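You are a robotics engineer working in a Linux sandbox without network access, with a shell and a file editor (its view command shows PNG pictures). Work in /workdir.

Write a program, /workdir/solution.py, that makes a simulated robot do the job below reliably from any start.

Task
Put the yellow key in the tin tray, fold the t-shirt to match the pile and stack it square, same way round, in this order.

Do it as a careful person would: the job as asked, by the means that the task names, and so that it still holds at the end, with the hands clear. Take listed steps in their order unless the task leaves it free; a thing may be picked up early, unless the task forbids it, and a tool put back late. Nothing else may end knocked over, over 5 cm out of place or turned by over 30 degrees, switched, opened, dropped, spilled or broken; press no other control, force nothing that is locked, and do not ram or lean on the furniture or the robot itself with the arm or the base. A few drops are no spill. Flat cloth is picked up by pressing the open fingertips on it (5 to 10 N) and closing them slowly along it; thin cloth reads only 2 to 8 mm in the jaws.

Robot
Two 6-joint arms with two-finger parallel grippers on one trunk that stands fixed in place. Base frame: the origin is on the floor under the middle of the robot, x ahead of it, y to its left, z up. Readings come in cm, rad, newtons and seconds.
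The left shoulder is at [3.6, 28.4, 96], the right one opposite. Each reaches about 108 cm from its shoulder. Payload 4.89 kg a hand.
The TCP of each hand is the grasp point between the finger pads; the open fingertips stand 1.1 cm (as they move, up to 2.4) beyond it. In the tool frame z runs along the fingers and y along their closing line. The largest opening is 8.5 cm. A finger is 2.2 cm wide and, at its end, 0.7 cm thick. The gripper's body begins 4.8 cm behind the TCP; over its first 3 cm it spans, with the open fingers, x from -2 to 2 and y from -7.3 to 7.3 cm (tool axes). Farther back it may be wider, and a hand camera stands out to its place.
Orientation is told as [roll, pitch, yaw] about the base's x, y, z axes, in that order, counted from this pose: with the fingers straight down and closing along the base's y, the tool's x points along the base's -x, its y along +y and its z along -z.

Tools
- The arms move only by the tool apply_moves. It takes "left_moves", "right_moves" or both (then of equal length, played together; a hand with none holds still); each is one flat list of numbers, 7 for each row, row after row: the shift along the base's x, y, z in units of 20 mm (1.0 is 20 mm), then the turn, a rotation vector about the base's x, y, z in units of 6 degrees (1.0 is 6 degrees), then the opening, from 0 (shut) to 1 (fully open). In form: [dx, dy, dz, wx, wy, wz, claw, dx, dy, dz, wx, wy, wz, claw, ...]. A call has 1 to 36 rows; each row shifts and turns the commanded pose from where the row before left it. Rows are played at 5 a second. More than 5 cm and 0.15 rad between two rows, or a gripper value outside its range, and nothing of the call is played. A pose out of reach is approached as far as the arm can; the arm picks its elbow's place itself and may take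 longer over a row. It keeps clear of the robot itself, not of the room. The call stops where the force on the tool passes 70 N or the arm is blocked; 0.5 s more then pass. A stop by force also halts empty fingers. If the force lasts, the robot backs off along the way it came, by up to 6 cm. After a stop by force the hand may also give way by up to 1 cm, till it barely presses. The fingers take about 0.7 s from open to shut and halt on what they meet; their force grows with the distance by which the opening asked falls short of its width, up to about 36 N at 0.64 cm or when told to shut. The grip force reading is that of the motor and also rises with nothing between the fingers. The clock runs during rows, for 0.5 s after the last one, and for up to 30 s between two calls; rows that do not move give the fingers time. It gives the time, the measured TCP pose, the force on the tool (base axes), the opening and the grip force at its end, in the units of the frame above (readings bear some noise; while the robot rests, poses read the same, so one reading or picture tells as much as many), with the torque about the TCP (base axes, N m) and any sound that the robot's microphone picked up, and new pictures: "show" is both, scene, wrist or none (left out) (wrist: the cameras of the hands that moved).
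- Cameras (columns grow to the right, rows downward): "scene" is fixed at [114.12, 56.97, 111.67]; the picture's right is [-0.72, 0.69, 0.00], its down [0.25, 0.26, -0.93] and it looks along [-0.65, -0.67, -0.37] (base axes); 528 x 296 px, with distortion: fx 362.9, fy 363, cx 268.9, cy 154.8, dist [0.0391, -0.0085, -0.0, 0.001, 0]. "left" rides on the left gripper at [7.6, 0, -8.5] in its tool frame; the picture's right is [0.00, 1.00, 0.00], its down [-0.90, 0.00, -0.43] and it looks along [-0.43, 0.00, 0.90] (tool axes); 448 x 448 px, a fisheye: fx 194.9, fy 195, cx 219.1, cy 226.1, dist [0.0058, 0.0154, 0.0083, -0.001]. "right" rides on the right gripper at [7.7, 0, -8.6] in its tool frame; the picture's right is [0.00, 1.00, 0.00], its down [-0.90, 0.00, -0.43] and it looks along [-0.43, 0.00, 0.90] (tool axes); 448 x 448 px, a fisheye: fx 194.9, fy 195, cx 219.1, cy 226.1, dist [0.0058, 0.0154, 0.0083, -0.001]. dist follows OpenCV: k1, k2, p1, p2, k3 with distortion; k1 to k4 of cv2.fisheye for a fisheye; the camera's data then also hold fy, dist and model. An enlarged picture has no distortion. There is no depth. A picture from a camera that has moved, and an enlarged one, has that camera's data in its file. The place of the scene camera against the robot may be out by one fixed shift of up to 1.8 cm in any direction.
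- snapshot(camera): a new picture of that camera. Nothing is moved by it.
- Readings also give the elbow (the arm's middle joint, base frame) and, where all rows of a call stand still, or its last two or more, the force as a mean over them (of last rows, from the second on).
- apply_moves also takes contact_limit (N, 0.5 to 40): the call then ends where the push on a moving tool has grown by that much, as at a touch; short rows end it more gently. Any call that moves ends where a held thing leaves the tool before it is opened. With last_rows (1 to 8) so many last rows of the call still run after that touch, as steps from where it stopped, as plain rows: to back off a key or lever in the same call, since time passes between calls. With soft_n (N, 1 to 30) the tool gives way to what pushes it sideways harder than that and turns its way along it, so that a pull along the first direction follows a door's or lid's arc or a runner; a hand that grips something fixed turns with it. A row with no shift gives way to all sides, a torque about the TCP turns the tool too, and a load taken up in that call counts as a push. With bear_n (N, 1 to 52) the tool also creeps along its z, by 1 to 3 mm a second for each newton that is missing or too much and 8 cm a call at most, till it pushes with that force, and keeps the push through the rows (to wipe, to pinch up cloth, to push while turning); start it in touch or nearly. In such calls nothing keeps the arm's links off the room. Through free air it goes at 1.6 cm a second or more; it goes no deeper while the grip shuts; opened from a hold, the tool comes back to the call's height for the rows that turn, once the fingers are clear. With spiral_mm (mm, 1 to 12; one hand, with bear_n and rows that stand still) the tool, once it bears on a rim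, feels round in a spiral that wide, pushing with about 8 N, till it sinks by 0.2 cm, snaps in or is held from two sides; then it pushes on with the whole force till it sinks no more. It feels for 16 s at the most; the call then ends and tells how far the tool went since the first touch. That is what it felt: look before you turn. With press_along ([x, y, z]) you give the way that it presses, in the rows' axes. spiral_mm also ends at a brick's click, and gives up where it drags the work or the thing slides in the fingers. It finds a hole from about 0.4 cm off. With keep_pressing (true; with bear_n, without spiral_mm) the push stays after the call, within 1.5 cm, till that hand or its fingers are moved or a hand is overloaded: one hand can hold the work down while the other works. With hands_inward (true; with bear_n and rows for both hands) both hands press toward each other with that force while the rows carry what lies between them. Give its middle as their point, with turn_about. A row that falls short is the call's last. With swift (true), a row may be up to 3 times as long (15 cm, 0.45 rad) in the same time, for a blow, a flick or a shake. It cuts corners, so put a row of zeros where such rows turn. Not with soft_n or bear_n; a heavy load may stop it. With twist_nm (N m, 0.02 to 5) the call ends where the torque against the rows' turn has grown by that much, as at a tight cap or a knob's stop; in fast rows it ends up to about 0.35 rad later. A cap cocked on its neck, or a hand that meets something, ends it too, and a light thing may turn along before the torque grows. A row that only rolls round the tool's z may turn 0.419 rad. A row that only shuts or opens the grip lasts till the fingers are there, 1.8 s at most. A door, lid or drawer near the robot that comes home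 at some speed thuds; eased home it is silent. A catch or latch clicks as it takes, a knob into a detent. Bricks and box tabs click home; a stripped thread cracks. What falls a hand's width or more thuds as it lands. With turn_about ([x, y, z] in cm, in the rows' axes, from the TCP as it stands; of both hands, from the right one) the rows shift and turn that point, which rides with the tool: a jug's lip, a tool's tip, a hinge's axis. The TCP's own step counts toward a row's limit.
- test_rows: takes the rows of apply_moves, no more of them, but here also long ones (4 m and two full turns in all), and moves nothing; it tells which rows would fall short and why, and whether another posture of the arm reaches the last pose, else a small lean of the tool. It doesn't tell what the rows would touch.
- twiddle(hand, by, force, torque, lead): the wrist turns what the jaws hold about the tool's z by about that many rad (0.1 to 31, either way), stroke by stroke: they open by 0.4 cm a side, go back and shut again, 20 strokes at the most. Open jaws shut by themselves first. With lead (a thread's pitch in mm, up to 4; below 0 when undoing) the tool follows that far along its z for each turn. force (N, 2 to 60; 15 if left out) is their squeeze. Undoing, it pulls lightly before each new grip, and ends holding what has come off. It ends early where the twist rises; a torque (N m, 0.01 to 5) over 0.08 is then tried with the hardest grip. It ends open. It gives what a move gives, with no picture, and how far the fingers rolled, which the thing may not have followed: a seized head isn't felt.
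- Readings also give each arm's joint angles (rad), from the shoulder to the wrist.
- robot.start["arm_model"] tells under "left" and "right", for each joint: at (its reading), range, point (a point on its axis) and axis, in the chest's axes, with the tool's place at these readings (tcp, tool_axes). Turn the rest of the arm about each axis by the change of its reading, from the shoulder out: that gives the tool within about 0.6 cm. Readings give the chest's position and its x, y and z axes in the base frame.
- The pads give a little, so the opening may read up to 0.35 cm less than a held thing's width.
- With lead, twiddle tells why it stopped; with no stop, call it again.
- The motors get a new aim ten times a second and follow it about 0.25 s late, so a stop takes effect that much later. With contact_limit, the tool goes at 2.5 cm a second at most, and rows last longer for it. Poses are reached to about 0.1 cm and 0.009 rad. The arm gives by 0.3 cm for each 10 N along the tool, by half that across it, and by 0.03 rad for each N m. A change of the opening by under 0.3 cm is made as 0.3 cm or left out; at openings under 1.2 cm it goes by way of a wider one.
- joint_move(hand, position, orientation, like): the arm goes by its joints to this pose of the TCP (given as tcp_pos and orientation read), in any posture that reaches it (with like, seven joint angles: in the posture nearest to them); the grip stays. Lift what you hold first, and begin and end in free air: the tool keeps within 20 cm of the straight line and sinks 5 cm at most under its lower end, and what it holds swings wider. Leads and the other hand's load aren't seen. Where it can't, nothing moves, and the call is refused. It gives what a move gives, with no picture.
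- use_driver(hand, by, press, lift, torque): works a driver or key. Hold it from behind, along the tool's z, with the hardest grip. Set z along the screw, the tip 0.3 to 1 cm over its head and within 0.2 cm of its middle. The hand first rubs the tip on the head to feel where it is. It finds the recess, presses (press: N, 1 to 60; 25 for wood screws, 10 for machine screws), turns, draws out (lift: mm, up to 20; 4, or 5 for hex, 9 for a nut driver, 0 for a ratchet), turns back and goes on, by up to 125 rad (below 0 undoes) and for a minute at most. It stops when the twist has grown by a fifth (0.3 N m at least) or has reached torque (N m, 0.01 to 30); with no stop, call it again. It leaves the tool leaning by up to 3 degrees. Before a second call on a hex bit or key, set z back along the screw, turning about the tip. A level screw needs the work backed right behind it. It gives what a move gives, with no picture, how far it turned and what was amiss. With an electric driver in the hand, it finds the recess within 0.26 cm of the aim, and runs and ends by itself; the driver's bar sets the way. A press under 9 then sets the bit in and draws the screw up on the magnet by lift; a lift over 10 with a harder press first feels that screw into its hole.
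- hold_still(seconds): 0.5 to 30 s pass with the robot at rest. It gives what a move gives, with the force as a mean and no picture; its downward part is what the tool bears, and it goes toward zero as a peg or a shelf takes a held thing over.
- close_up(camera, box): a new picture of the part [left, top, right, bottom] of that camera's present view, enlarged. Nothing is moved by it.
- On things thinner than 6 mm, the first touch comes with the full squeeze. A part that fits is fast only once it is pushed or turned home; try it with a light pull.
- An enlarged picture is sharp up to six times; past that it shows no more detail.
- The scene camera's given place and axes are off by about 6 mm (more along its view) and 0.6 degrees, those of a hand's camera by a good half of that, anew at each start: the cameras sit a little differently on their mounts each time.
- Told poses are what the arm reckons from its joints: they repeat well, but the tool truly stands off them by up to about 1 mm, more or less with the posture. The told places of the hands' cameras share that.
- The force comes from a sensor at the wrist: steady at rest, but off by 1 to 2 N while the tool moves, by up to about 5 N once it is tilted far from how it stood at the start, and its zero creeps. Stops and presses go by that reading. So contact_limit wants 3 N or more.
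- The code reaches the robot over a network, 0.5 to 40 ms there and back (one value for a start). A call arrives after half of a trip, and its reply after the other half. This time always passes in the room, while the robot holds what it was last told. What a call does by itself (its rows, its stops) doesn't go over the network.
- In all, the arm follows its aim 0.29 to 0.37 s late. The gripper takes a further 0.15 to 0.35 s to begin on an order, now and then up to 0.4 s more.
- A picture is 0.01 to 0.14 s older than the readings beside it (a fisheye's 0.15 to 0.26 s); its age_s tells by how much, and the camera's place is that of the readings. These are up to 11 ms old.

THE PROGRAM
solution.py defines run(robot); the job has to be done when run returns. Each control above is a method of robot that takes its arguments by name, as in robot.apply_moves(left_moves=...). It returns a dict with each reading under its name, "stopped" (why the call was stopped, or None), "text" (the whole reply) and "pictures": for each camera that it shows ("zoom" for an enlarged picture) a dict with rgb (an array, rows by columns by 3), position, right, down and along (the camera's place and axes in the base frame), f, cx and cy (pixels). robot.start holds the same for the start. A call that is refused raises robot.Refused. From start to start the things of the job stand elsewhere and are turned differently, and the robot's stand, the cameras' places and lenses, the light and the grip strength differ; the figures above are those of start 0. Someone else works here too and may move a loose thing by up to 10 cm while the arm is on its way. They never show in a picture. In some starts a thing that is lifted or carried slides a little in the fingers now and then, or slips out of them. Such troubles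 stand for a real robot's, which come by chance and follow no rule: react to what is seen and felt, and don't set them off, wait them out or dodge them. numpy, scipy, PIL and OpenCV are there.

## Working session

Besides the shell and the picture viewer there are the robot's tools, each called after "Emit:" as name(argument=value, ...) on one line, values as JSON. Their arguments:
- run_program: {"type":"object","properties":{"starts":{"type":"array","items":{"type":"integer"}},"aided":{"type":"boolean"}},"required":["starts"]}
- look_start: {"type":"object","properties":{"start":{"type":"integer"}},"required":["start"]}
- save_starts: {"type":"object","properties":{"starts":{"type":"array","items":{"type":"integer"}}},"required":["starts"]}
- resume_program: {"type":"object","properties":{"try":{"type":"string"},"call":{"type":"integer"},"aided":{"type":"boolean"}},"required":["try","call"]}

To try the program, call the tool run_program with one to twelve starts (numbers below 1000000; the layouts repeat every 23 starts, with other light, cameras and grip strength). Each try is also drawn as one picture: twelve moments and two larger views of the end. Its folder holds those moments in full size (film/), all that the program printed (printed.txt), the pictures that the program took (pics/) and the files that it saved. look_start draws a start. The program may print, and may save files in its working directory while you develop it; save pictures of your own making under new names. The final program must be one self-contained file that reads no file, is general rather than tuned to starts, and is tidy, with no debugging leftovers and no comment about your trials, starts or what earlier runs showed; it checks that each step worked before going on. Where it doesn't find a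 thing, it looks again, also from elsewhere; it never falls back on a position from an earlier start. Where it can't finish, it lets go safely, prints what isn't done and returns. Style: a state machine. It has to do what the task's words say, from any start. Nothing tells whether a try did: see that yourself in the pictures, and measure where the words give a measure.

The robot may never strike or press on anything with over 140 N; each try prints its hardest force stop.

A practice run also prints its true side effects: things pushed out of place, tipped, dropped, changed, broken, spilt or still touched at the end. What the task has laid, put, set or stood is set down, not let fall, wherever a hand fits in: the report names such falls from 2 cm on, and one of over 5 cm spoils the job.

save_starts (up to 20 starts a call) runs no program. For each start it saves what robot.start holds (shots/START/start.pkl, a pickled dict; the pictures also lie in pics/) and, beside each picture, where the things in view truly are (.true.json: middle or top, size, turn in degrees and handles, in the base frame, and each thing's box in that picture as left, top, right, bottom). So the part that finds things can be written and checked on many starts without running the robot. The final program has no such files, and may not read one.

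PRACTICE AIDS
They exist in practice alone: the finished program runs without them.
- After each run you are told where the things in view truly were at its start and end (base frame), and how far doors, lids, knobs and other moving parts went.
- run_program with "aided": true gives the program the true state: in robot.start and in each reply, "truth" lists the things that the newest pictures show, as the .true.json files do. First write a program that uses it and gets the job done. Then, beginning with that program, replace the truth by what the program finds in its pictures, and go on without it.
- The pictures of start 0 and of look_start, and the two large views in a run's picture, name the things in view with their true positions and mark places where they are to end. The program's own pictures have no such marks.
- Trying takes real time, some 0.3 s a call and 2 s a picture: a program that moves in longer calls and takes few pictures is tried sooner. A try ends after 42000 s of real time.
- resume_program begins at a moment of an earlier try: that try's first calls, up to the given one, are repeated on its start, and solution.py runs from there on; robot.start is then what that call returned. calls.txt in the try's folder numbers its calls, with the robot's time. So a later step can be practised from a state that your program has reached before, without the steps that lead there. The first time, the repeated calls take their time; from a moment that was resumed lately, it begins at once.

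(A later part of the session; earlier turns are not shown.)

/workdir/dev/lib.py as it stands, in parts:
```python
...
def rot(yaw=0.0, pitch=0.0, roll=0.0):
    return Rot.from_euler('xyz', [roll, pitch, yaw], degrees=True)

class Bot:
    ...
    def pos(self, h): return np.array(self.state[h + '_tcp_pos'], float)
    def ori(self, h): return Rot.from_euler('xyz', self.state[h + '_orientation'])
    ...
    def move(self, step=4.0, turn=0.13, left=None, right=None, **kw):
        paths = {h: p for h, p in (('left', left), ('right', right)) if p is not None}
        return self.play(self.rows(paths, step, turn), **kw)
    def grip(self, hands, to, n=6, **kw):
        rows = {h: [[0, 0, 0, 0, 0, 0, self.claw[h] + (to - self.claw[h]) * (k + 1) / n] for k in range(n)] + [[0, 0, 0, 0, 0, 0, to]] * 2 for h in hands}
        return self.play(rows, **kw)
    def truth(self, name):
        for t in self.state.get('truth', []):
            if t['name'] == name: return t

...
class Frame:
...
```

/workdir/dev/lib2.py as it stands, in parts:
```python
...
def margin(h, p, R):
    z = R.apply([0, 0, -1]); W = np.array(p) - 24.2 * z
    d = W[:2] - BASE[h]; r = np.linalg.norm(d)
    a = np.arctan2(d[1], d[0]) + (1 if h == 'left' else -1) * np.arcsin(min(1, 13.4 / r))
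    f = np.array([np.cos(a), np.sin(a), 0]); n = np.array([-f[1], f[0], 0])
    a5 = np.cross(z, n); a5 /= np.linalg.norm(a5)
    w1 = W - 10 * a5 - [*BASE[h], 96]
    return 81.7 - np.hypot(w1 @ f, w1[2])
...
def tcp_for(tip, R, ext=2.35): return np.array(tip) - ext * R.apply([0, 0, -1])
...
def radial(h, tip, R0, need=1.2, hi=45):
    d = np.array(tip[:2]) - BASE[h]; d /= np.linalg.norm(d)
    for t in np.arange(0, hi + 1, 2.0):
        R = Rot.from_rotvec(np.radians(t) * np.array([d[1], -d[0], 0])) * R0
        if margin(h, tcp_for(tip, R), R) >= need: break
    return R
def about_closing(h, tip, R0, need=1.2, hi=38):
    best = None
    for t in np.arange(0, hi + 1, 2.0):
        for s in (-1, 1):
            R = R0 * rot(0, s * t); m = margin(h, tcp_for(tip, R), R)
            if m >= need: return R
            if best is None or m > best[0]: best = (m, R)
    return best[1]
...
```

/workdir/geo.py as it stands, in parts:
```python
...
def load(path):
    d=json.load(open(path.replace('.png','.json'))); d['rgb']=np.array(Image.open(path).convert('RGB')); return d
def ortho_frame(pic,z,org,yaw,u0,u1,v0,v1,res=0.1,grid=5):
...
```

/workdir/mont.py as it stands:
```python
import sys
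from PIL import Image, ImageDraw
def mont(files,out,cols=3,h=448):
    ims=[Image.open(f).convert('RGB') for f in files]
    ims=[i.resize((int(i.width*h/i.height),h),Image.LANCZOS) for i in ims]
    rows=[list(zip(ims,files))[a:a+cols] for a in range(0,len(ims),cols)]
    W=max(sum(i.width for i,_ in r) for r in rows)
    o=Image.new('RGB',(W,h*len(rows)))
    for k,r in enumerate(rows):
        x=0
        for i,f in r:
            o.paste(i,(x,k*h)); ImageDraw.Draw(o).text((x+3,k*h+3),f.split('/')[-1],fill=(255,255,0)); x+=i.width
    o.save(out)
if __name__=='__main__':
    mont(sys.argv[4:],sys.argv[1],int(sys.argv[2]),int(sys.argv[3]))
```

View /workdir/view/o.png

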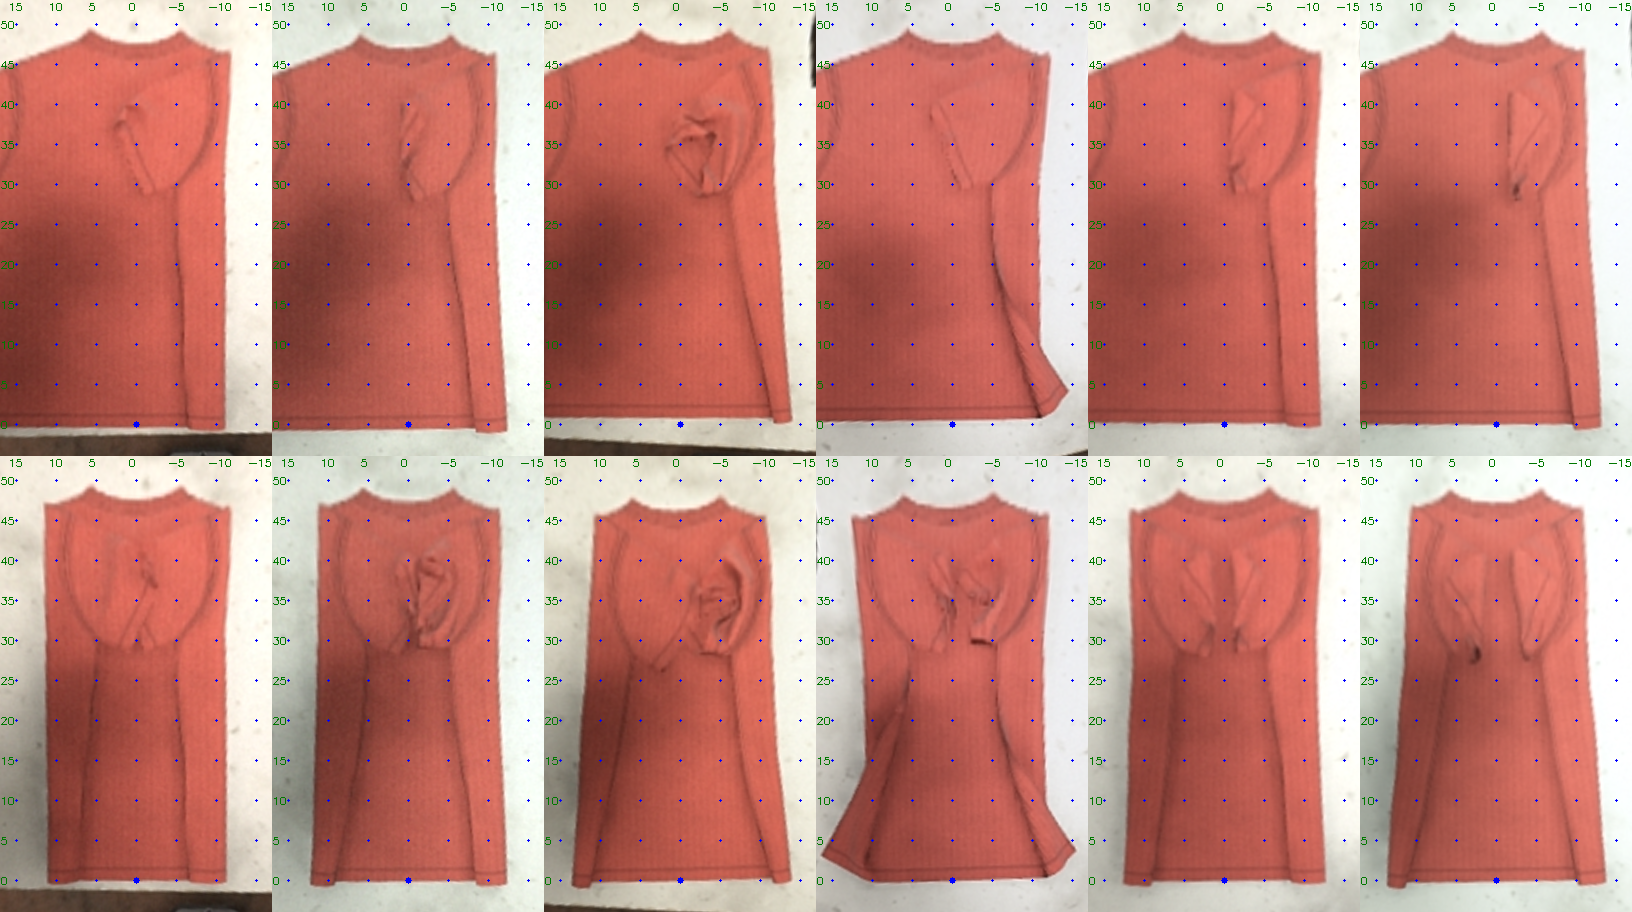

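View /workdir/view/o2.png

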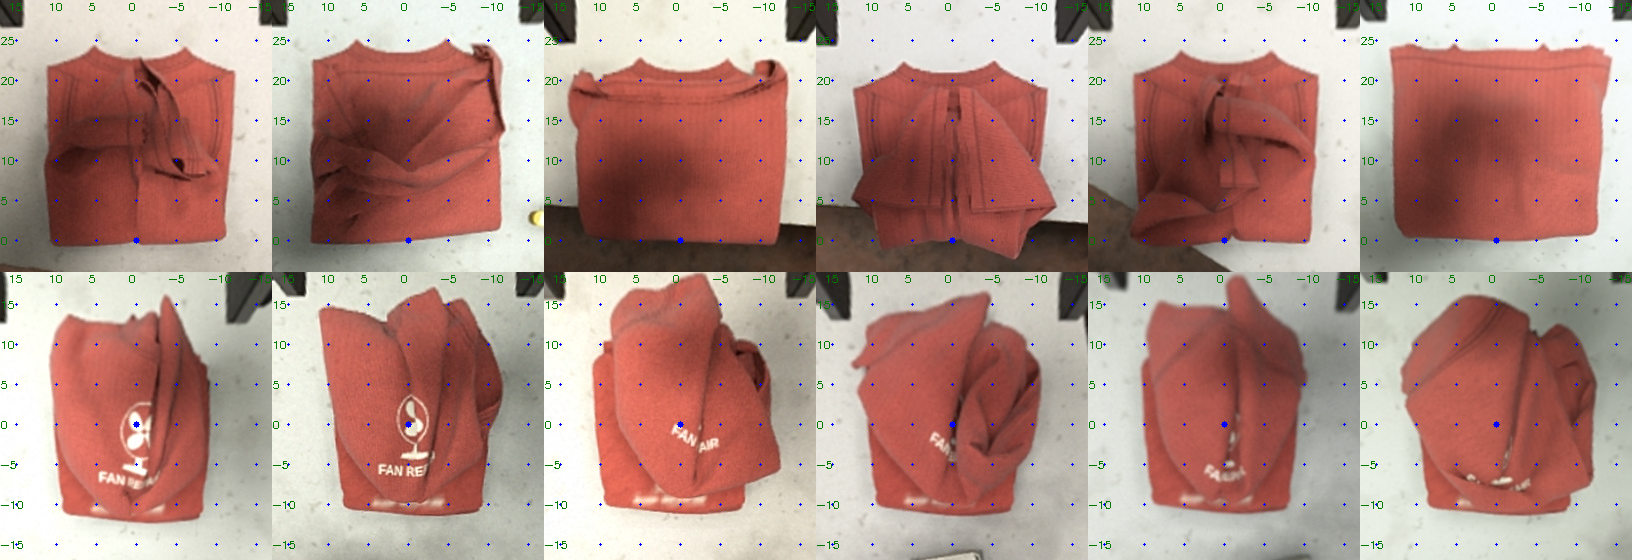

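```bash
cd /workdir; ls runs/005_start4/pics | grep png | tr '\n' ' '; cd runs/005_start4/pics; python3 /workdir/mont.py /workdir/view/m.png 4 296 020_scene.png 021_scene.png 022_scene.png 029_right.png 030_scene.png 031_scene.png 031_left.png 033_left.png; for s in 16 4; do grep -E 'gap=0|STOP' /workdir/runs/005_start$s/printed.txt | sed -E 's/STOP.*//; s/ o=\[[^]]*\]//g' | sed -n 7,12p | cut -c1-200; done
```

```text
000_left.png 000_right.png 000_scene.png 003_left.png 005_left.png 007_left.png 007_scene.png 010_left.png 012_left.png 014_left.png 014_scene.png 019_left.png 019_right.png 019_scene.png 020_left.png 020_right.png 020_scene.png 021_left.png 021_right.png 021_scene.png 023_left.png 023_right.png 023_scene.png 027_right.png 027_scene.png 028_right.png 028_scene.png 029_right.png 029_scene.png 030_left.png 030_right.png 030_scene.png 031_right.png 031_scene.png 032_left.png 033_right.png 033_scene.png 035_right.png 035_scene.png t=35.3 real=44.1 l p=[52.26, 27.16, 76.57] f=[-0.2, -0.1, 2.2] gap=3.52 gf=0.1 
t=36.7 real=36.9 r p=[52.62, 12.54, 76.66] f=[0.2, -0.9, 2.7] gap=3.56 gf=0.0 
t=45.3 real=267.6 l p=[52.33, 27.2, 76.68] f=[0.9, -0.4, 4.8] gap=0.56 gf=3.7 | r p=[52.66, 12.57, 76.74] f=[0.8, -0.3, 4.8] gap=0.32 gf=35.7 
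t=47.5 real=76.5 l p=[29.57, 21.31, 82.29] f=[0.3, 0.3, 0.2] gap=0.2 gf=35.9 | r p=[30.5, 6.56, 82.35] f=[1.5, -1.4, 0.1] gap=0.32 gf=35.6 
t=51.8 real=142.3 l p=[72.21, 23.9, 78.78] f=[0.7, -0.3, -0.2] gap=0.2 gf=35.8 | r p=[72.81, 9.07, 78.89] f=[0.0, 0.3, -0.3] gap=0.32 gf=35.2 
t=64.8 real=12.8 r p=[51.42, 14.57, 77.18] f=[0.3, -1.1, 1.0] gap=5.08 gf=0.1 
t=37.3 real=27.7 l p=[56.25, 29.83, 76.57] f=[-0.9, -0.6, 2.2] gap=3.6 gf=0.6 
t=38.7 real=41.9 r p=[54.44, 15.31, 76.64] f=[0.3, -0.1, 2.7] gap=3.55 gf=0.3 
t=47.2 real=332.9 l p=[56.32, 29.78, 76.64] f=[0.3, -0.8, 4.8] gap=0.36 gf=30.2 | r p=[54.46, 15.36, 76.69] f=[0.2, 0.0, 4.9] gap=0.43 gf=6.4 
t=49.5 real=164.9 l p=[32.79, 23.52, 82.1] f=[-0.2, -3.2, -0.7] gap=0.36 gf=29.7 | r p=[30.8, 8.19, 82.37] f=[0.2, 1.5, -0.4] gap=0.43 gf=5.3 
t=53.9 real=339.4 l p=[72.59, 24.84, 78.72] f=[-0.3, 0.4, 0.3] gap=0.36 gf=29.7 | r p=[72.77, 9.82, 78.82] f=[0.8, 0.3, 0.4] gap=0.43 gf=5.9 
t=66.1 real=35.2 r p=[53.5, 16.81, 76.62] f=[-0.4, -0.6, 2.6] gap=5.11 gf=1.7 Traceback (most recent call last):
  File "/workdir/mont.py", line 15, in <module>
    mont(sys.argv[4:],sys.argv[1],int(sys.argv[2]),int(sys.argv[3]))
    ~~~~^^^^^^^^^^^^^^^^^^^^^^^^^^^^^^^^^^^^^^^^^^^^^^^^^^^^^^^^^^^^
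  File "/workdir/mont.py", line 4, in mont
    ims=[Image.open(f).convert('RGB') for f in files]
         ~~~~~~~~~~^^^
    fp = builtins.open(filename, "rb")
FileNotFoundError: [Errno 2] No such file or directory: '022_scene.png'
```

View /workdir/view/m.png

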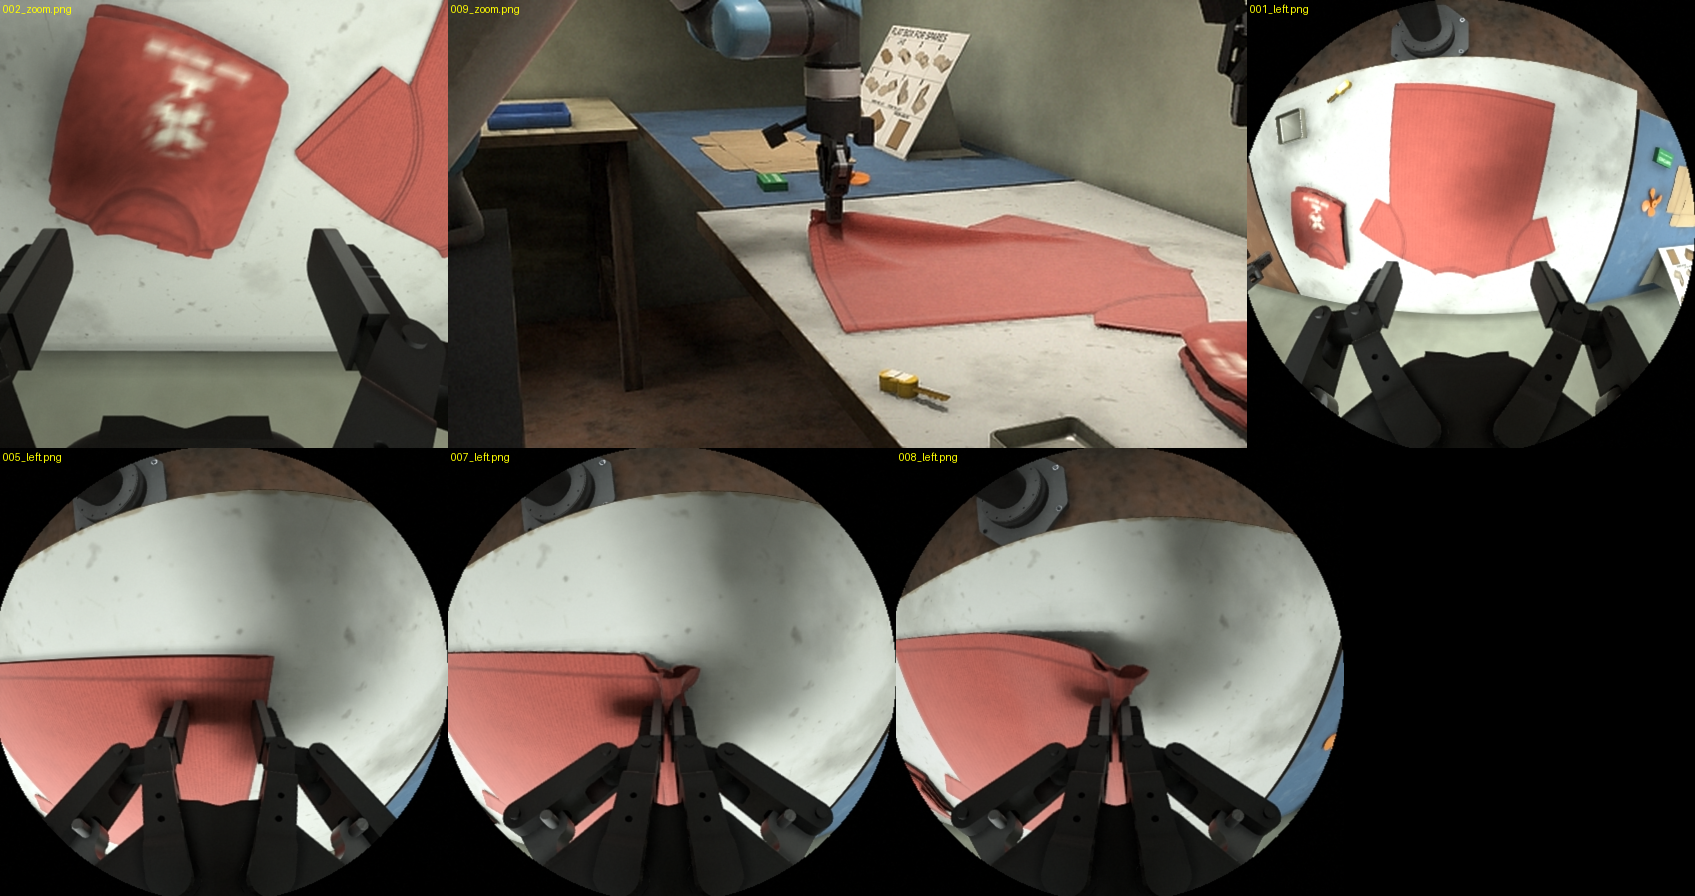

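```bash
cd /workdir; sed -i 's/^    ims=\[Image.open(f)/    import os; files=[f for f in files if os.path.exists(f)]\n    ims=[Image.open(f)/' mont.py; cd runs/005_start4/pics; python3 /workdir/mont.py /workdir/view/m.png 4 260 020_scene.png 021_scene.png 028_right.png 029_right.png  029_scene.png 030_scene.png 030_left.png 032_left.png
```

```text
(no output)
```

View /workdir/view/m.png

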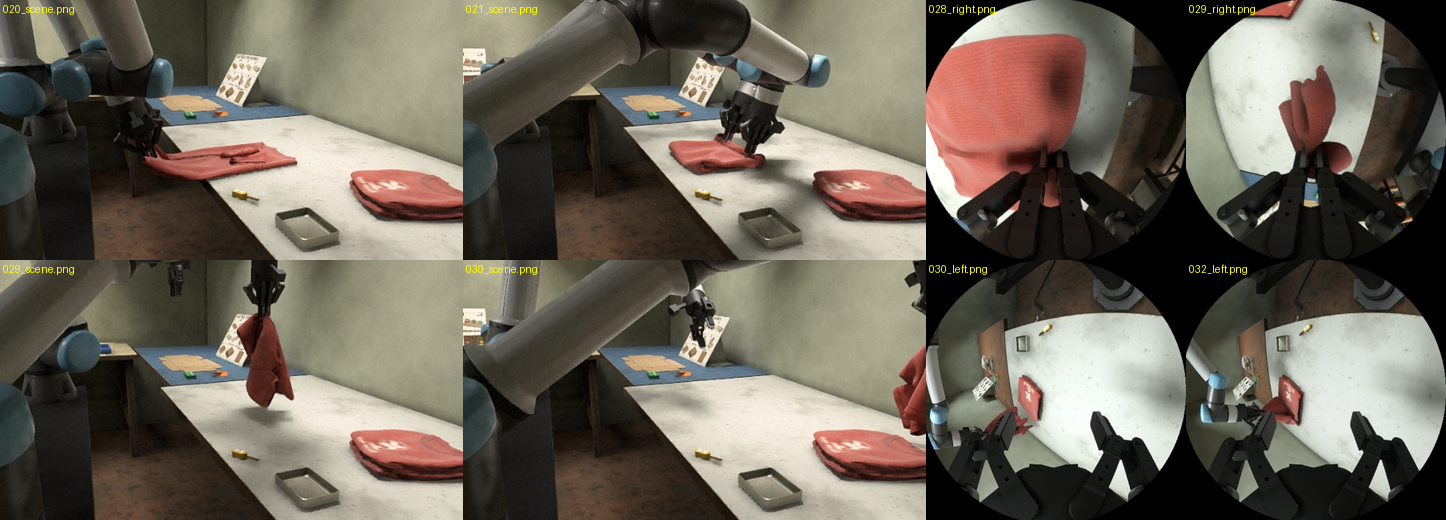

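```bash
cd /workdir; cat > layouts.py <<'E'
import json, numpy as np
def things(s):
    th={}
    for c in ['scene','left','right']:
        for t in json.load(open(f'/workdir/shots/{s}/pics/000_{c}.true.json'))['things']: th[t['name']]=t
    return th
def pile(s):
    t=things(s).get('folded red t-shirt')
    if t is None: return {0:(93.5,-19.5,-8),14:(97,-18,-5)}[s]
    return (t['centre'][0],t['centre'][1],t['yaw']+90+1.5)
E
python3 - <<'E'
from layouts import *
for s in range(23):
    x,y,a=pile(s); a=np.radians(a); ax=np.array([np.cos(a),np.sin(a)]); ly=np.array([-ax[1],ax[0]]); c=np.array([x,y])
    L=np.array([6,42]);R=np.array([6,-42]); d=lambda u,v,B: round(float(np.linalg.norm(c+u*ax+v*ly-B)),1)
    us=np.arange(-12,30,0.1); um=max(u for u in us if d(u,9,L)<=109.5)
    ur=max(u for u in us if d(u,-9,R)<=109.5)
    print(s,(x,y,round(np.degrees(a))),'NL',d(-10,9,L),'FL',d(12,9,L),'NR',d(-10,-10.7,L),'| left can go to u=%.1f'%um,'right %.1f'%ur)
E
python3 -c "
import pickle, numpy as np
from geo import *
rows=[]
for s in [0,14,3,8]:
    d=pickle.load(open(f'shots/{s}/start.pkl','rb'))
    rows.append(ortho_frame(d['pictures']['right'],76,(0,0),0,40,125,-50,40,res=0.22,grid=10))
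Image.fromarray(np.hstack(rows)).save('view/o.png')
"
```

```text
0 (93.5, -19.5, -8) NL 94.0 FL 114.3 NR 103.9 | left can go to u=6.8 right 23.0
1 (85.0, -17.9, 8) NL 85.7 FL 102.2 NR 100.9 | left can go to u=21.0 right 27.8
2 (81.3, -16.7, -12) NL 82.7 FL 103.3 NR 92.1 | left can go to u=18.5 right 29.9
3 (82.7, -7.8, -12) NL 79.0 FL 100.1 NR 87.1 | left can go to u=21.6 right 29.9
4 (85.8, -23.9, -18) NL 91.1 FL 112.2 NR 98.9 | left can go to u=9.2 right 29.9
5 (89.8, -10.8, -15) NL 87.0 FL 108.4 NR 93.7 | left can go to u=13.1 right 27.7
6 (87.3, -18.0, 0) NL 87.7 FL 106.4 NR 100.3 | left can go to u=15.5 right 27.3
7 (82.1, -17.1, 6) NL 82.9 FL 100.0 NR 97.5 | left can go to u=23.3 right 29.9
8 (89.3, -10.3, -16) NL 86.5 FL 108.1 NR 92.5 | left can go to u=13.4 right 28.9
9 (86.5, -14.7, -20) NL 86.6 FL 108.2 NR 92.6 | left can go to u=13.3 right 29.9
10 (85.0, -22.6, 0) NL 88.6 FL 106.8 NR 102.0 | left can go to u=15.2 right 29.9
11 (85.0, -18.3, -20) NL 87.4 FL 108.9 NR 93.8 | left can go to u=12.6 right 29.9
12 (87.3, -17.2, 8) NL 87.1 FL 103.9 NR 102.0 | left can go to u=18.9 right 25.4
13 (91.7, -31.8, -10) NL 99.9 FL 119.5 NR 111.0 | left can go to u=0.9 right 25.6
14 (97, -18, -5) NL 96.0 FL 116.1 NR 106.2 | left can go to u=4.9 right 18.5
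15 (85.0, -22.4, -18) NL 89.4 FL 110.5 NR 97.5 | left can go to u=11.0 right 29.9
16 (80.3, -27.7, 12) NL 88.9 FL 102.3 NR 106.0 | left can go to u=22.2 right 29.9
17 (94.0, -27.7, 4) NL 98.8 FL 115.9 NR 113.2 | left can go to u=4.1 right 20.6
18 (89.8, -30.8, -2) NL 97.6 FL 115.7 NR 110.8 | left can go to u=4.7 right 26.1
19 (87.5, -23.1, 2) NL 90.9 FL 108.4 NR 104.8 | left can go to u=13.3 right 27.1
20 (87.5, -25.1, -26) NL 93.9 FL 115.6 NR 99.3 | left can go to u=5.8 right 29.9
21 (91.0, -22.5, 8) NL 93.3 FL 109.7 NR 108.4 | left can go to u=11.8 right 22.5
22 (82.3, -27.8, 12) NL 90.3 FL 104.3 NR 107.1 | left can go to u=19.3 right 29.9
```

View /workdir/view/o.png

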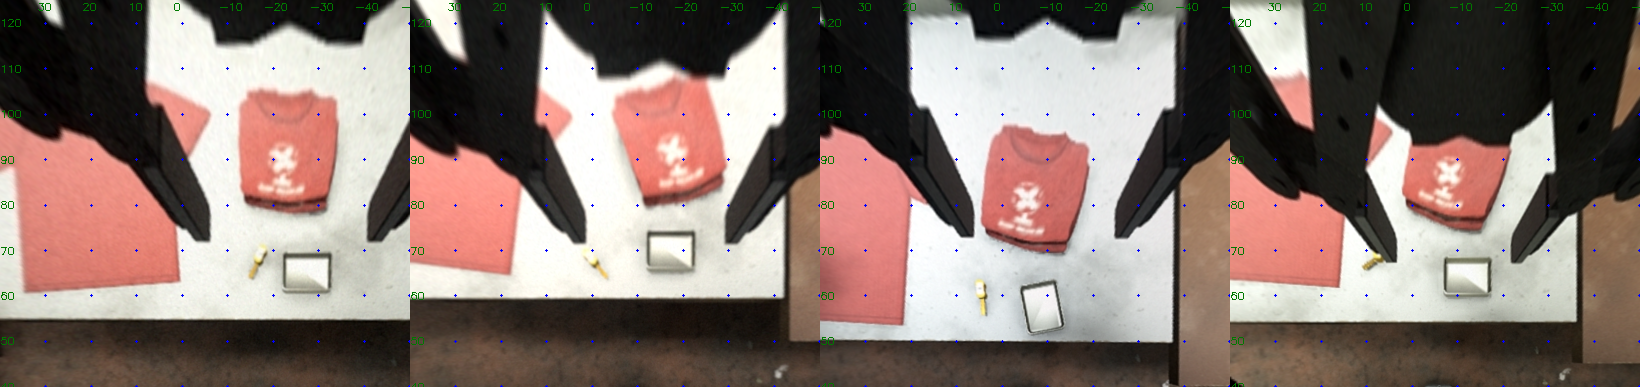

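```bash
cd /workdir; cat > dev/e4.py <<'E'
def probe(b, tag, **poses):
    args = {}
    for h, path in poses.items():
        p0, R0 = b.pos(h), b.ori(h); rows = []
        for p, R in path:
            rows += [*((p - p0) / 2), *(np.degrees((R * R0.inv()).as_rotvec()) / 6), 0.4]; p0, R0 = p, R
        args[h + '_moves'] = [float(v) for v in rows]
    try: t = b.r.test_rows(**args)
    except b.r.Refused as e: print(tag, 'REFUSED', e); return
    print(tag, '->', t['text'].replace('\n', ' ')[:330], [k for k in t if k not in ('text',)] if tag.endswith('!') else '')
def run(robot):
    b = Bot(robot)
    k = b.truth('yellow key'); t = b.truth('tin tray')
    a = np.radians(k['yaw'] + 90); d = np.array([np.cos(a), np.sin(a), 0])
    fob = np.array(k['centre']) - 2.0 * d
    ky = (k['yaw'] + 90 + 90) % 180 - 90
    b.move(right=[([fob[0] + 2, fob[1], 88], rot(0), 1)], show='wrist', step=4.8)
    b.move(right=[([fob[0], fob[1], 82], rot(ky), 0.55), ([fob[0], fob[1], 76.7], None, None)], show='wrist', step=4)
    b.grip(['right'], 0.15, n=1, show='wrist')
    turn = (t['yaw'] - ky + 90) % 180 - 90
    d2 = rot(turn).apply(d); g = np.array(t['centre']) - 2.0 * d2
    b.move(right=[(b.pos('right') + [0, 0, 7], None, None), ([g[0], g[1], 83], rot(ky + turn), None), ([g[0], g[1], 78.3], None, None)], show='wrist')
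    print(b.move(right=[([g[0], g[1], 76], None, None)], step=0.4, contact_limit=3.5, show='wrist')['text'])
    b.grip(['right'], 0.4, n=1)
    b.move(right=[(b.pos('right') + [0, 0, 12], None, None)], show='wrist')
    b.grip(['right', 'left'], 0.0, n=1, show='wrist')
    print(b.state['truth'][0])
    b.move(left=[([60, 30, 100], rot(-90), 0.4)], right=[([55, -20, 100], rot(0), 0.4)], step=4.8, turn=0.145)
    first = '!'
    for x0 in (49, 64):
        for y in (-6, 14):
            for arr in (-60, -90, -115):
                for al in (0, 25):
                    Fm = Frame([x0 + 9, y], arr); P = {}
                    for h, v, sp in (('left', 8.3, -90), ('right', -8.3, 90)):
                        R = about_closing(h, Fm.P(0, v, 0.5), rot(arr) * rot(0, al) * rot(sp))
                        p = tcp_for(Fm.P(0, v, 0.5), R); P[h] = [(p + [0, 0, 15], R), (p, R)]
                    probe(b, f'pick x{x0} y{y} arr{arr} al{al}' + first, **P); first = ''
    for px, py, ps in [(91.7, -31.8, -10), (94, -27.7, 4), (82.7, -7.8, -12), (82.3, -27.8, 12)]:
        G = Frame([px, py], ps); P = {'left': [], 'right': []}
        for v in (22, 10, 0, -8.7):
            tip = G.P(-10, v + 1, 6.5); R = radial('left', tip, rot(ps - 30) * rot(0, -25) * rot(-90), need=0.3, hi=50); P['left'].append((tcp_for(tip, R), R))
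            print('   left margin', round(margin('left', tcp_for(tip, R), R), 2), 'tilt', round(np.degrees(np.arccos(-R.apply([0, 0, -1])[2]))))
            tip = G.P(8.5, v, 6.5); R = radial('right', tip, rot(ps) * rot(0, 0, 25)); P['right'].append((tcp_for(tip, R), R))
        probe(b, f'E {px} {py}', **P)
        P = {'left': [], 'right': []}
        for u, z in ((-10, 28), (0, 28), (-10, 6)):
            for h, v, sp in (('left', 8.3, -90), ('right', -8.3, 90)):
                tip = G.P(u, v, z); R = radial(h, tip, rot(ps) * rot(0, -45) * rot(sp), need=0.3); P[h].append((tcp_for(tip, R), R))
        probe(b, f'P1 {px} {py}', **P)
E
cat dev/lib.py dev/lib2.py dev/e4.py > solution.py; python3 -c "import solution"
```

```text
(no output)
```

Emit:
run_program(starts=[1], aided=true)

```text
start 1: the program ran to its end; ended at 21 s after 41 calls; force stops 0; side effects: none; picture: runs/006_start1/film.png
truly, at the start (base frame, cm): yellow key middle [58.7, -4.5, 74.9], turned 12.0 degrees; key tray top [60.0, -22.0, 74.4], turned -90.0 degrees; red t-shirt middle [86.5, 21.0, 74.2], its own corners (two of the hem, then the upper outer ends) [[60.3, 3.1, 74.2], [60.8, 39.6, 74.3], [99.6, 48.2, 74.3], [98.8, -6.7, 74.3]], the middle of its top edge [108.9, 20.7, 74.2], 100% lying open; tin tray middle [60.0, -22.0, 75.1], turned -90.0 degrees; folded red t-shirt middle [84.7, -17.7, 77.1], turned -80.0 degrees; folded red t-shirt middle [85.0, -17.9, 75.0], turned -83.0 degrees
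truly, at the end (base frame, cm): yellow key middle [59.9, -22.0, 75.3], turned 0.0 degrees; key tray top [60.0, -22.0, 74.4], turned -90.0 degrees; red t-shirt middle [86.5, 21.0, 74.2], its own corners (two of the hem, then the upper outer ends) [[60.3, 3.1, 74.2], [60.8, 39.6, 74.3], [99.6, 48.2, 74.3], [98.8, -6.7, 74.3]], the middle of its top edge [108.9, 20.7, 74.2], 100% lying open; tin tray middle [60.0, -22.0, 75.1], turned -90.0 degrees; folded red t-shirt middle [84.7, -17.7, 77.1], turned -80.0 degrees; folded red t-shirt middle [85.0, -17.9, 75.0], turned -83.0 degrees
ow is in reach 
pick x64 y14 arr-60 al25 -> every row is in reach 
pick x64 y14 arr-90 al0 -> left hand would fall short: row 1 (row 1: the arm would meet the other arm; short by 1.8 cm and 0.105 rad; another posture of the arm reaches the last pose) right hand would fall short: row 1 (row 1: the arm would meet the other arm; short by 4.1 cm and 0.0 rad; another posture of the arm reaches the last pose) 
pick x64 y14 arr-90 al25 -> left hand would fall short: row 1 (row 1: the arm would meet the other arm; short by 1.0 cm and 0.052 rad; another posture of the arm reaches the last pose) right hand would fall short: row 1 (row 1: the arm would meet the other arm; short by 1.2 cm and 0.017 rad; another posture of the arm reaches the last pose) 
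pick x64 y14 arr-115 al0 -> left hand would fall short: row 1, 2 (row 1: the arm would meet the other arm; short by 5.7 cm and 0.384 rad; another posture of the arm reaches the last pose) right hand would fall short: row 1 (row 1: the arm would meet the other arm; short by 9.1 cm and 0.087 rad; another posture of the arm reaches the last pose) 
pick x64 y14 arr-115 al25 -> left hand would fall short: row 1, 2 (row 1: the arm would meet the other arm; short by 5.8 cm and 0.401 rad; another posture of the arm reaches the last pose) right hand would fall short: row 1 (row 1: the arm would meet the other arm; short by 7.5 cm and 0.122 rad; another posture of the arm reaches the last pose) 
   left margin 8.99 tilt 25
   left margin 3.94 tilt 25
   left margin 0.83 tilt 31
   left margin 0.48 tilt 53
E 91.7 -31.8 -> every row is in reach 
P1 91.7 -31.8 -> left hand would fall short: row 2 (row 2: joint 3 at its end (1 is at the shoulder); short by 0.6 cm and 0.052 rad; another posture of the arm reaches the last pose) 
   left margin 12.98 tilt 25
   left margin 5.18 tilt 25
   left margin 0.73 tilt 33
   left margin -1.97 tilt 74
E 94 -27.7 -> left hand would fall short: row 4 (row 4: joint 3 at its end (1 is at the shoulder); short by 1.5 cm and 0.122 rad; no clear posture reaches the last pose from here) 
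P1 94 -27.7 -> every row is in reach 
   left margin 26.44 tilt 25
   left margin 24.47 tilt 25
   left margin 21.29 tilt 25
   left margin 17.53 tilt 25
E 82.7 -7.8 -> every row is in reach 
P1 82.7 -7.8 -> every row is in reach 
   left margin 23.28 tilt 25
   left margin 13.16 tilt 25
   left margin 4.37 tilt 25
   left margin 0.5 tilt 36
E 82.3 -27.8 -> every row is in reach 
P1 82.3 -27.8 -> every row is in reach
```

```bash
cd /workdir; d=$(ls -d runs/* | tail -1); grep -vE '^(left|right|chest|time)' $d/printed.txt | cut -c1-260 | sed 's/every row would be reached/OK/' | head -60; cd $d/pics; python3 /workdir/mont.py /workdir/view/m.png 4 400 00[1-9]_right.png 01*_left.png
```

```text
t=1.7 real=6.4 r p=[61.14, -6.45, 88.02] o=[-0.1, 0.0, 0.0] f=[0.1, -0.6, 0.2] gap=8.51 gf=0.0 
t=5.0 real=12.0 r p=[59.2, -6.47, 76.63] o=[0.2, 0.0, -77.9] f=[0.2, 0.3, 0.7] gap=4.69 gf=0.1 
t=7.6 real=13.6 r p=[59.2, -6.48, 76.62] o=[0.2, 0.0, -77.9] f=[-0.4, 0.4, 0.7] gap=1.88 gf=25.1 
t=10.1 real=15.7 r p=[59.94, -23.99, 78.34] o=[0.0, 0.1, -90.0] f=[-0.4, -0.2, 1.1] gap=1.88 gf=25.2 
t=11.8 real=11.4 r p=[60.0, -23.99, 77.0] o=[0.0, 0.2, -90.0] f=[0.3, 0.9, 1.5] gap=1.88 gf=25.5 STOP stopped in row 6 (right hand): the force on the tool changed by as much as was asked; the commanded pose now lies on the row's line, as far along as the tool 
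stopped in row 6 (right hand): the force on the tool changed by as much as was asked; the commanded pose now lies on the row's line, as far along as the tool got
t=13.6 real=8.1 r p=[60.0, -23.99, 77.0] o=[0.0, 0.2, -90.1] f=[-0.2, 0.3, 0.8] gap=3.4 gf=0.1 
t=14.9 real=6.3 r p=[59.97, -24.01, 88.99] o=[0.0, 0.2, -90.1] f=[-0.3, -0.3, -0.7] gap=3.4 gf=0.1 
t=17.2 real=12.7 r p=[59.97, -24.0, 89.04] o=[0.0, 0.2, -90.1] f=[-1.0, -0.3, -0.1] gap=0.0 gf=33.2 | l p=[58.85, 31.18, 104.42] o=[0.0, 0.0, 0.0] f=[0.3, 0.4, 0.2] gap=0.0 gf=34.8 
{'name': 'yellow key', 'centre': [59.9, -22.0, 75.3], 'size': [2.0, 7.8, 1.7], 'yaw': 0.0, 'tilt': 3, 'foot_top_z': [74.3, 76.4]}
t=20.1 real=12.6 l p=[59.93, 29.96, 100.03] o=[0.2, 0.0, -90.1] f=[0.1, 0.1, 0.5] gap=3.4 gf=0.2 | r p=[54.97, -20.03, 100.06] o=[0.1, -0.3, -0.1] f=[0.1, -0.3, 0.0] gap=3.4 gf=0.1 
pick x49 y-6 arr-60 al0! -> every row is in reach ['stopped', 'every row is in reach', 'truth', 'pictures']
pick x49 y-6 arr-60 al25 -> every row is in reach 
pick x49 y-6 arr-90 al0 -> right hand would fall short: row 2 (row 2: the arm would meet the other arm; short by 13.4 cm and 0.0 rad; another posture of the arm reaches the last pose) 
pick x49 y-6 arr-90 al25 -> every row is in reach 
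pick x49 y-6 arr-115 al0 -> every row is in reach 
pick x49 y-6 arr-115 al25 -> left hand would fall short: row 1, 2 (row 1: the arm would meet the other arm; short by 5.3 cm and 0.262 rad; no clear posture reaches the last pose from here; it does with the tool turned by [-0.244, 0.105, 0.0] rad about the base
pick x49 y14 arr-60 al0 -> every row is in reach 
pick x49 y14 arr-60 al25 -> every row is in reach 
pick x49 y14 arr-90 al0 -> left hand would fall short: row 1 (row 1: the arm would meet the other arm; short by 2.2 cm and 0.175 rad; another posture of the arm reaches the last pose) right hand would fall short: row 1 (row 1: the arm would meet the other arm;
pick x49 y14 arr-90 al25 -> every row is in reach 
pick x49 y14 arr-115 al0 -> left hand would fall short: row 1, 2 (row 1: the arm would meet the other arm; short by 5.0 cm and 0.471 rad; another posture of the arm reaches the last pose) right hand would fall short: row 1 (row 1: the arm would meet the other 
pick x49 y14 arr-115 al25 -> left hand would fall short: row 1, 2 (row 1: the arm would meet the other arm; short by 4.6 cm and 0.419 rad; no clear posture reaches the last pose from here; it does with the tool turned by [0.244, -0.105, 0.0] rad about the base
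pick x64 y-6 arr-60 al0 -> every row is in reach 
pick x64 y-6 arr-60 al25 -> left hand would fall short: row 1, 2 (row 1: the arm would meet the other arm; short by 3.7 cm and 0.122 rad; another posture of the arm reaches the last pose) right hand would fall short: row 1, 2 (row 1: the arm would meet the oth
pick x64 y-6 arr-90 al0 -> left hand would fall short: row 1, 2 (row 1: the arm would meet the other arm; short by 1.0 cm and 0.035 rad; another posture of the arm reaches the last pose) right hand would fall short: row 1, 2 (row 1: the arm would meet the othe
pick x64 y-6 arr-90 al25 -> left hand would fall short: row 1, 2 (row 1: the arm would meet the other arm; short by 3.3 cm and 0.122 rad; another posture of the arm reaches the last pose) right hand would fall short: row 1, 2 (row 1: the arm would meet the oth
pick x64 y-6 arr-115 al0 -> left hand would fall short: row 1, 2 (row 1: the arm would meet the other arm; short by 8.4 cm and 0.367 rad; no clear posture reaches the last pose from here) right hand would fall short: row 1 (row 1: the arm would meet the other 
pick x64 y-6 arr-115 al25 -> left hand would fall short: row 1 (row 1: the arm would meet the other arm; short by 7.9 cm and 0.349 rad; another posture of the arm reaches the last pose) right hand would fall short: row 1 (row 1: the arm would meet the other ar
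pick x64 y14 arr-60 al0 -> every row is in reach 
pick x64 y14 arr-60 al25 -> every row is in reach 
pick x64 y14 arr-90 al0 -> left hand would fall short: row 1 (row 1: the arm would meet the other arm; short by 1.8 cm and 0.105 rad; another posture of the arm reaches the last pose) right hand would fall short: row 1 (row 1: the arm would meet the other arm;
pick x64 y14 arr-90 al25 -> left hand would fall short: row 1 (row 1: the arm would meet the other arm; short by 1.0 cm and 0.052 rad; another posture of the arm reaches the last pose) right hand would fall short: row 1 (row 1: the arm would meet the other arm
pick x64 y14 arr-115 al0 -> left hand would fall short: row 1, 2 (row 1: the arm would meet the other arm; short by 5.7 cm and 0.384 rad; another posture of the arm reaches the last pose) right hand would fall short: row 1 (row 1: the arm would meet the other 
pick x64 y14 arr-115 al25 -> left hand would fall short: row 1, 2 (row 1: the arm would meet the other arm; short by 5.8 cm and 0.401 rad; another posture of the arm reaches the last pose) right hand would fall short: row 1 (row 1: the arm would meet the other
   left margin 8.99 tilt 25
   left margin 3.94 tilt 25
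   left margin 0.83 tilt 31
   left margin 0.48 tilt 53
E 91.7 -31.8 -> every row is in reach 
P1 91.7 -31.8 -> left hand would fall short: row 2 (row 2: joint 3 at its end (1 is at the shoulder); short by 0.6 cm and 0.052 rad; another posture of the arm reaches the last pose) 
   left margin 12.98 tilt 25
   left margin 5.18 tilt 25
   left margin 0.73 tilt 33
   left margin -1.97 tilt 74
E 94 -27.7 -> left hand would fall short: row 4 (row 4: joint 3 at its end (1 is at the shoulder); short by 1.5 cm and 0.122 rad; no clear posture reaches the last pose from here) 
P1 94 -27.7 -> every row is in reach 
   left margin 26.44 tilt 25
   left margin 24.47 tilt 25
   left margin 21.29 tilt 25
   left margin 17.53 tilt 25
E 82.7 -7.8 -> every row is in reach 
P1 82.7 -7.8 -> every row is in reach 
   left margin 23.28 tilt 25
   left margin 13.16 tilt 25
   left margin 4.37 tilt 25
   left margin 0.5 tilt 36
E 82.3 -27.8 -> every row is in reach 
P1 82.3 -27.8 -> every row is in reach 
```

```bash
cd /workdir; ls; ls runs dev view | head -100; wc -l dev/*.py geo.py layouts.py
```

```text
dev
geo.py
layouts.py
mont.py
pics
runs
shots
solution.py
start0
v5.py
view
dev:
e1.py
e2.py
e3.py
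e4.py
lib.py
lib2.py
mock.py

runs:
003_start4
004_start14
004_start16
004_start21
005_start13
005_start16
005_start18
005_start21
005_start4
005_start5
006_start1

view:
m.png
o.png
o2.png
scene0.png
scene1.png
scene2.png
scene3.png
   23 dev/e1.py
   37 dev/e2.py
  153 dev/e3.py
   50 dev/e4.py
  104 dev/lib.py
   53 dev/lib2.py
   27 dev/mock.py
   38 geo.py
   10 layouts.py
  495 total
```

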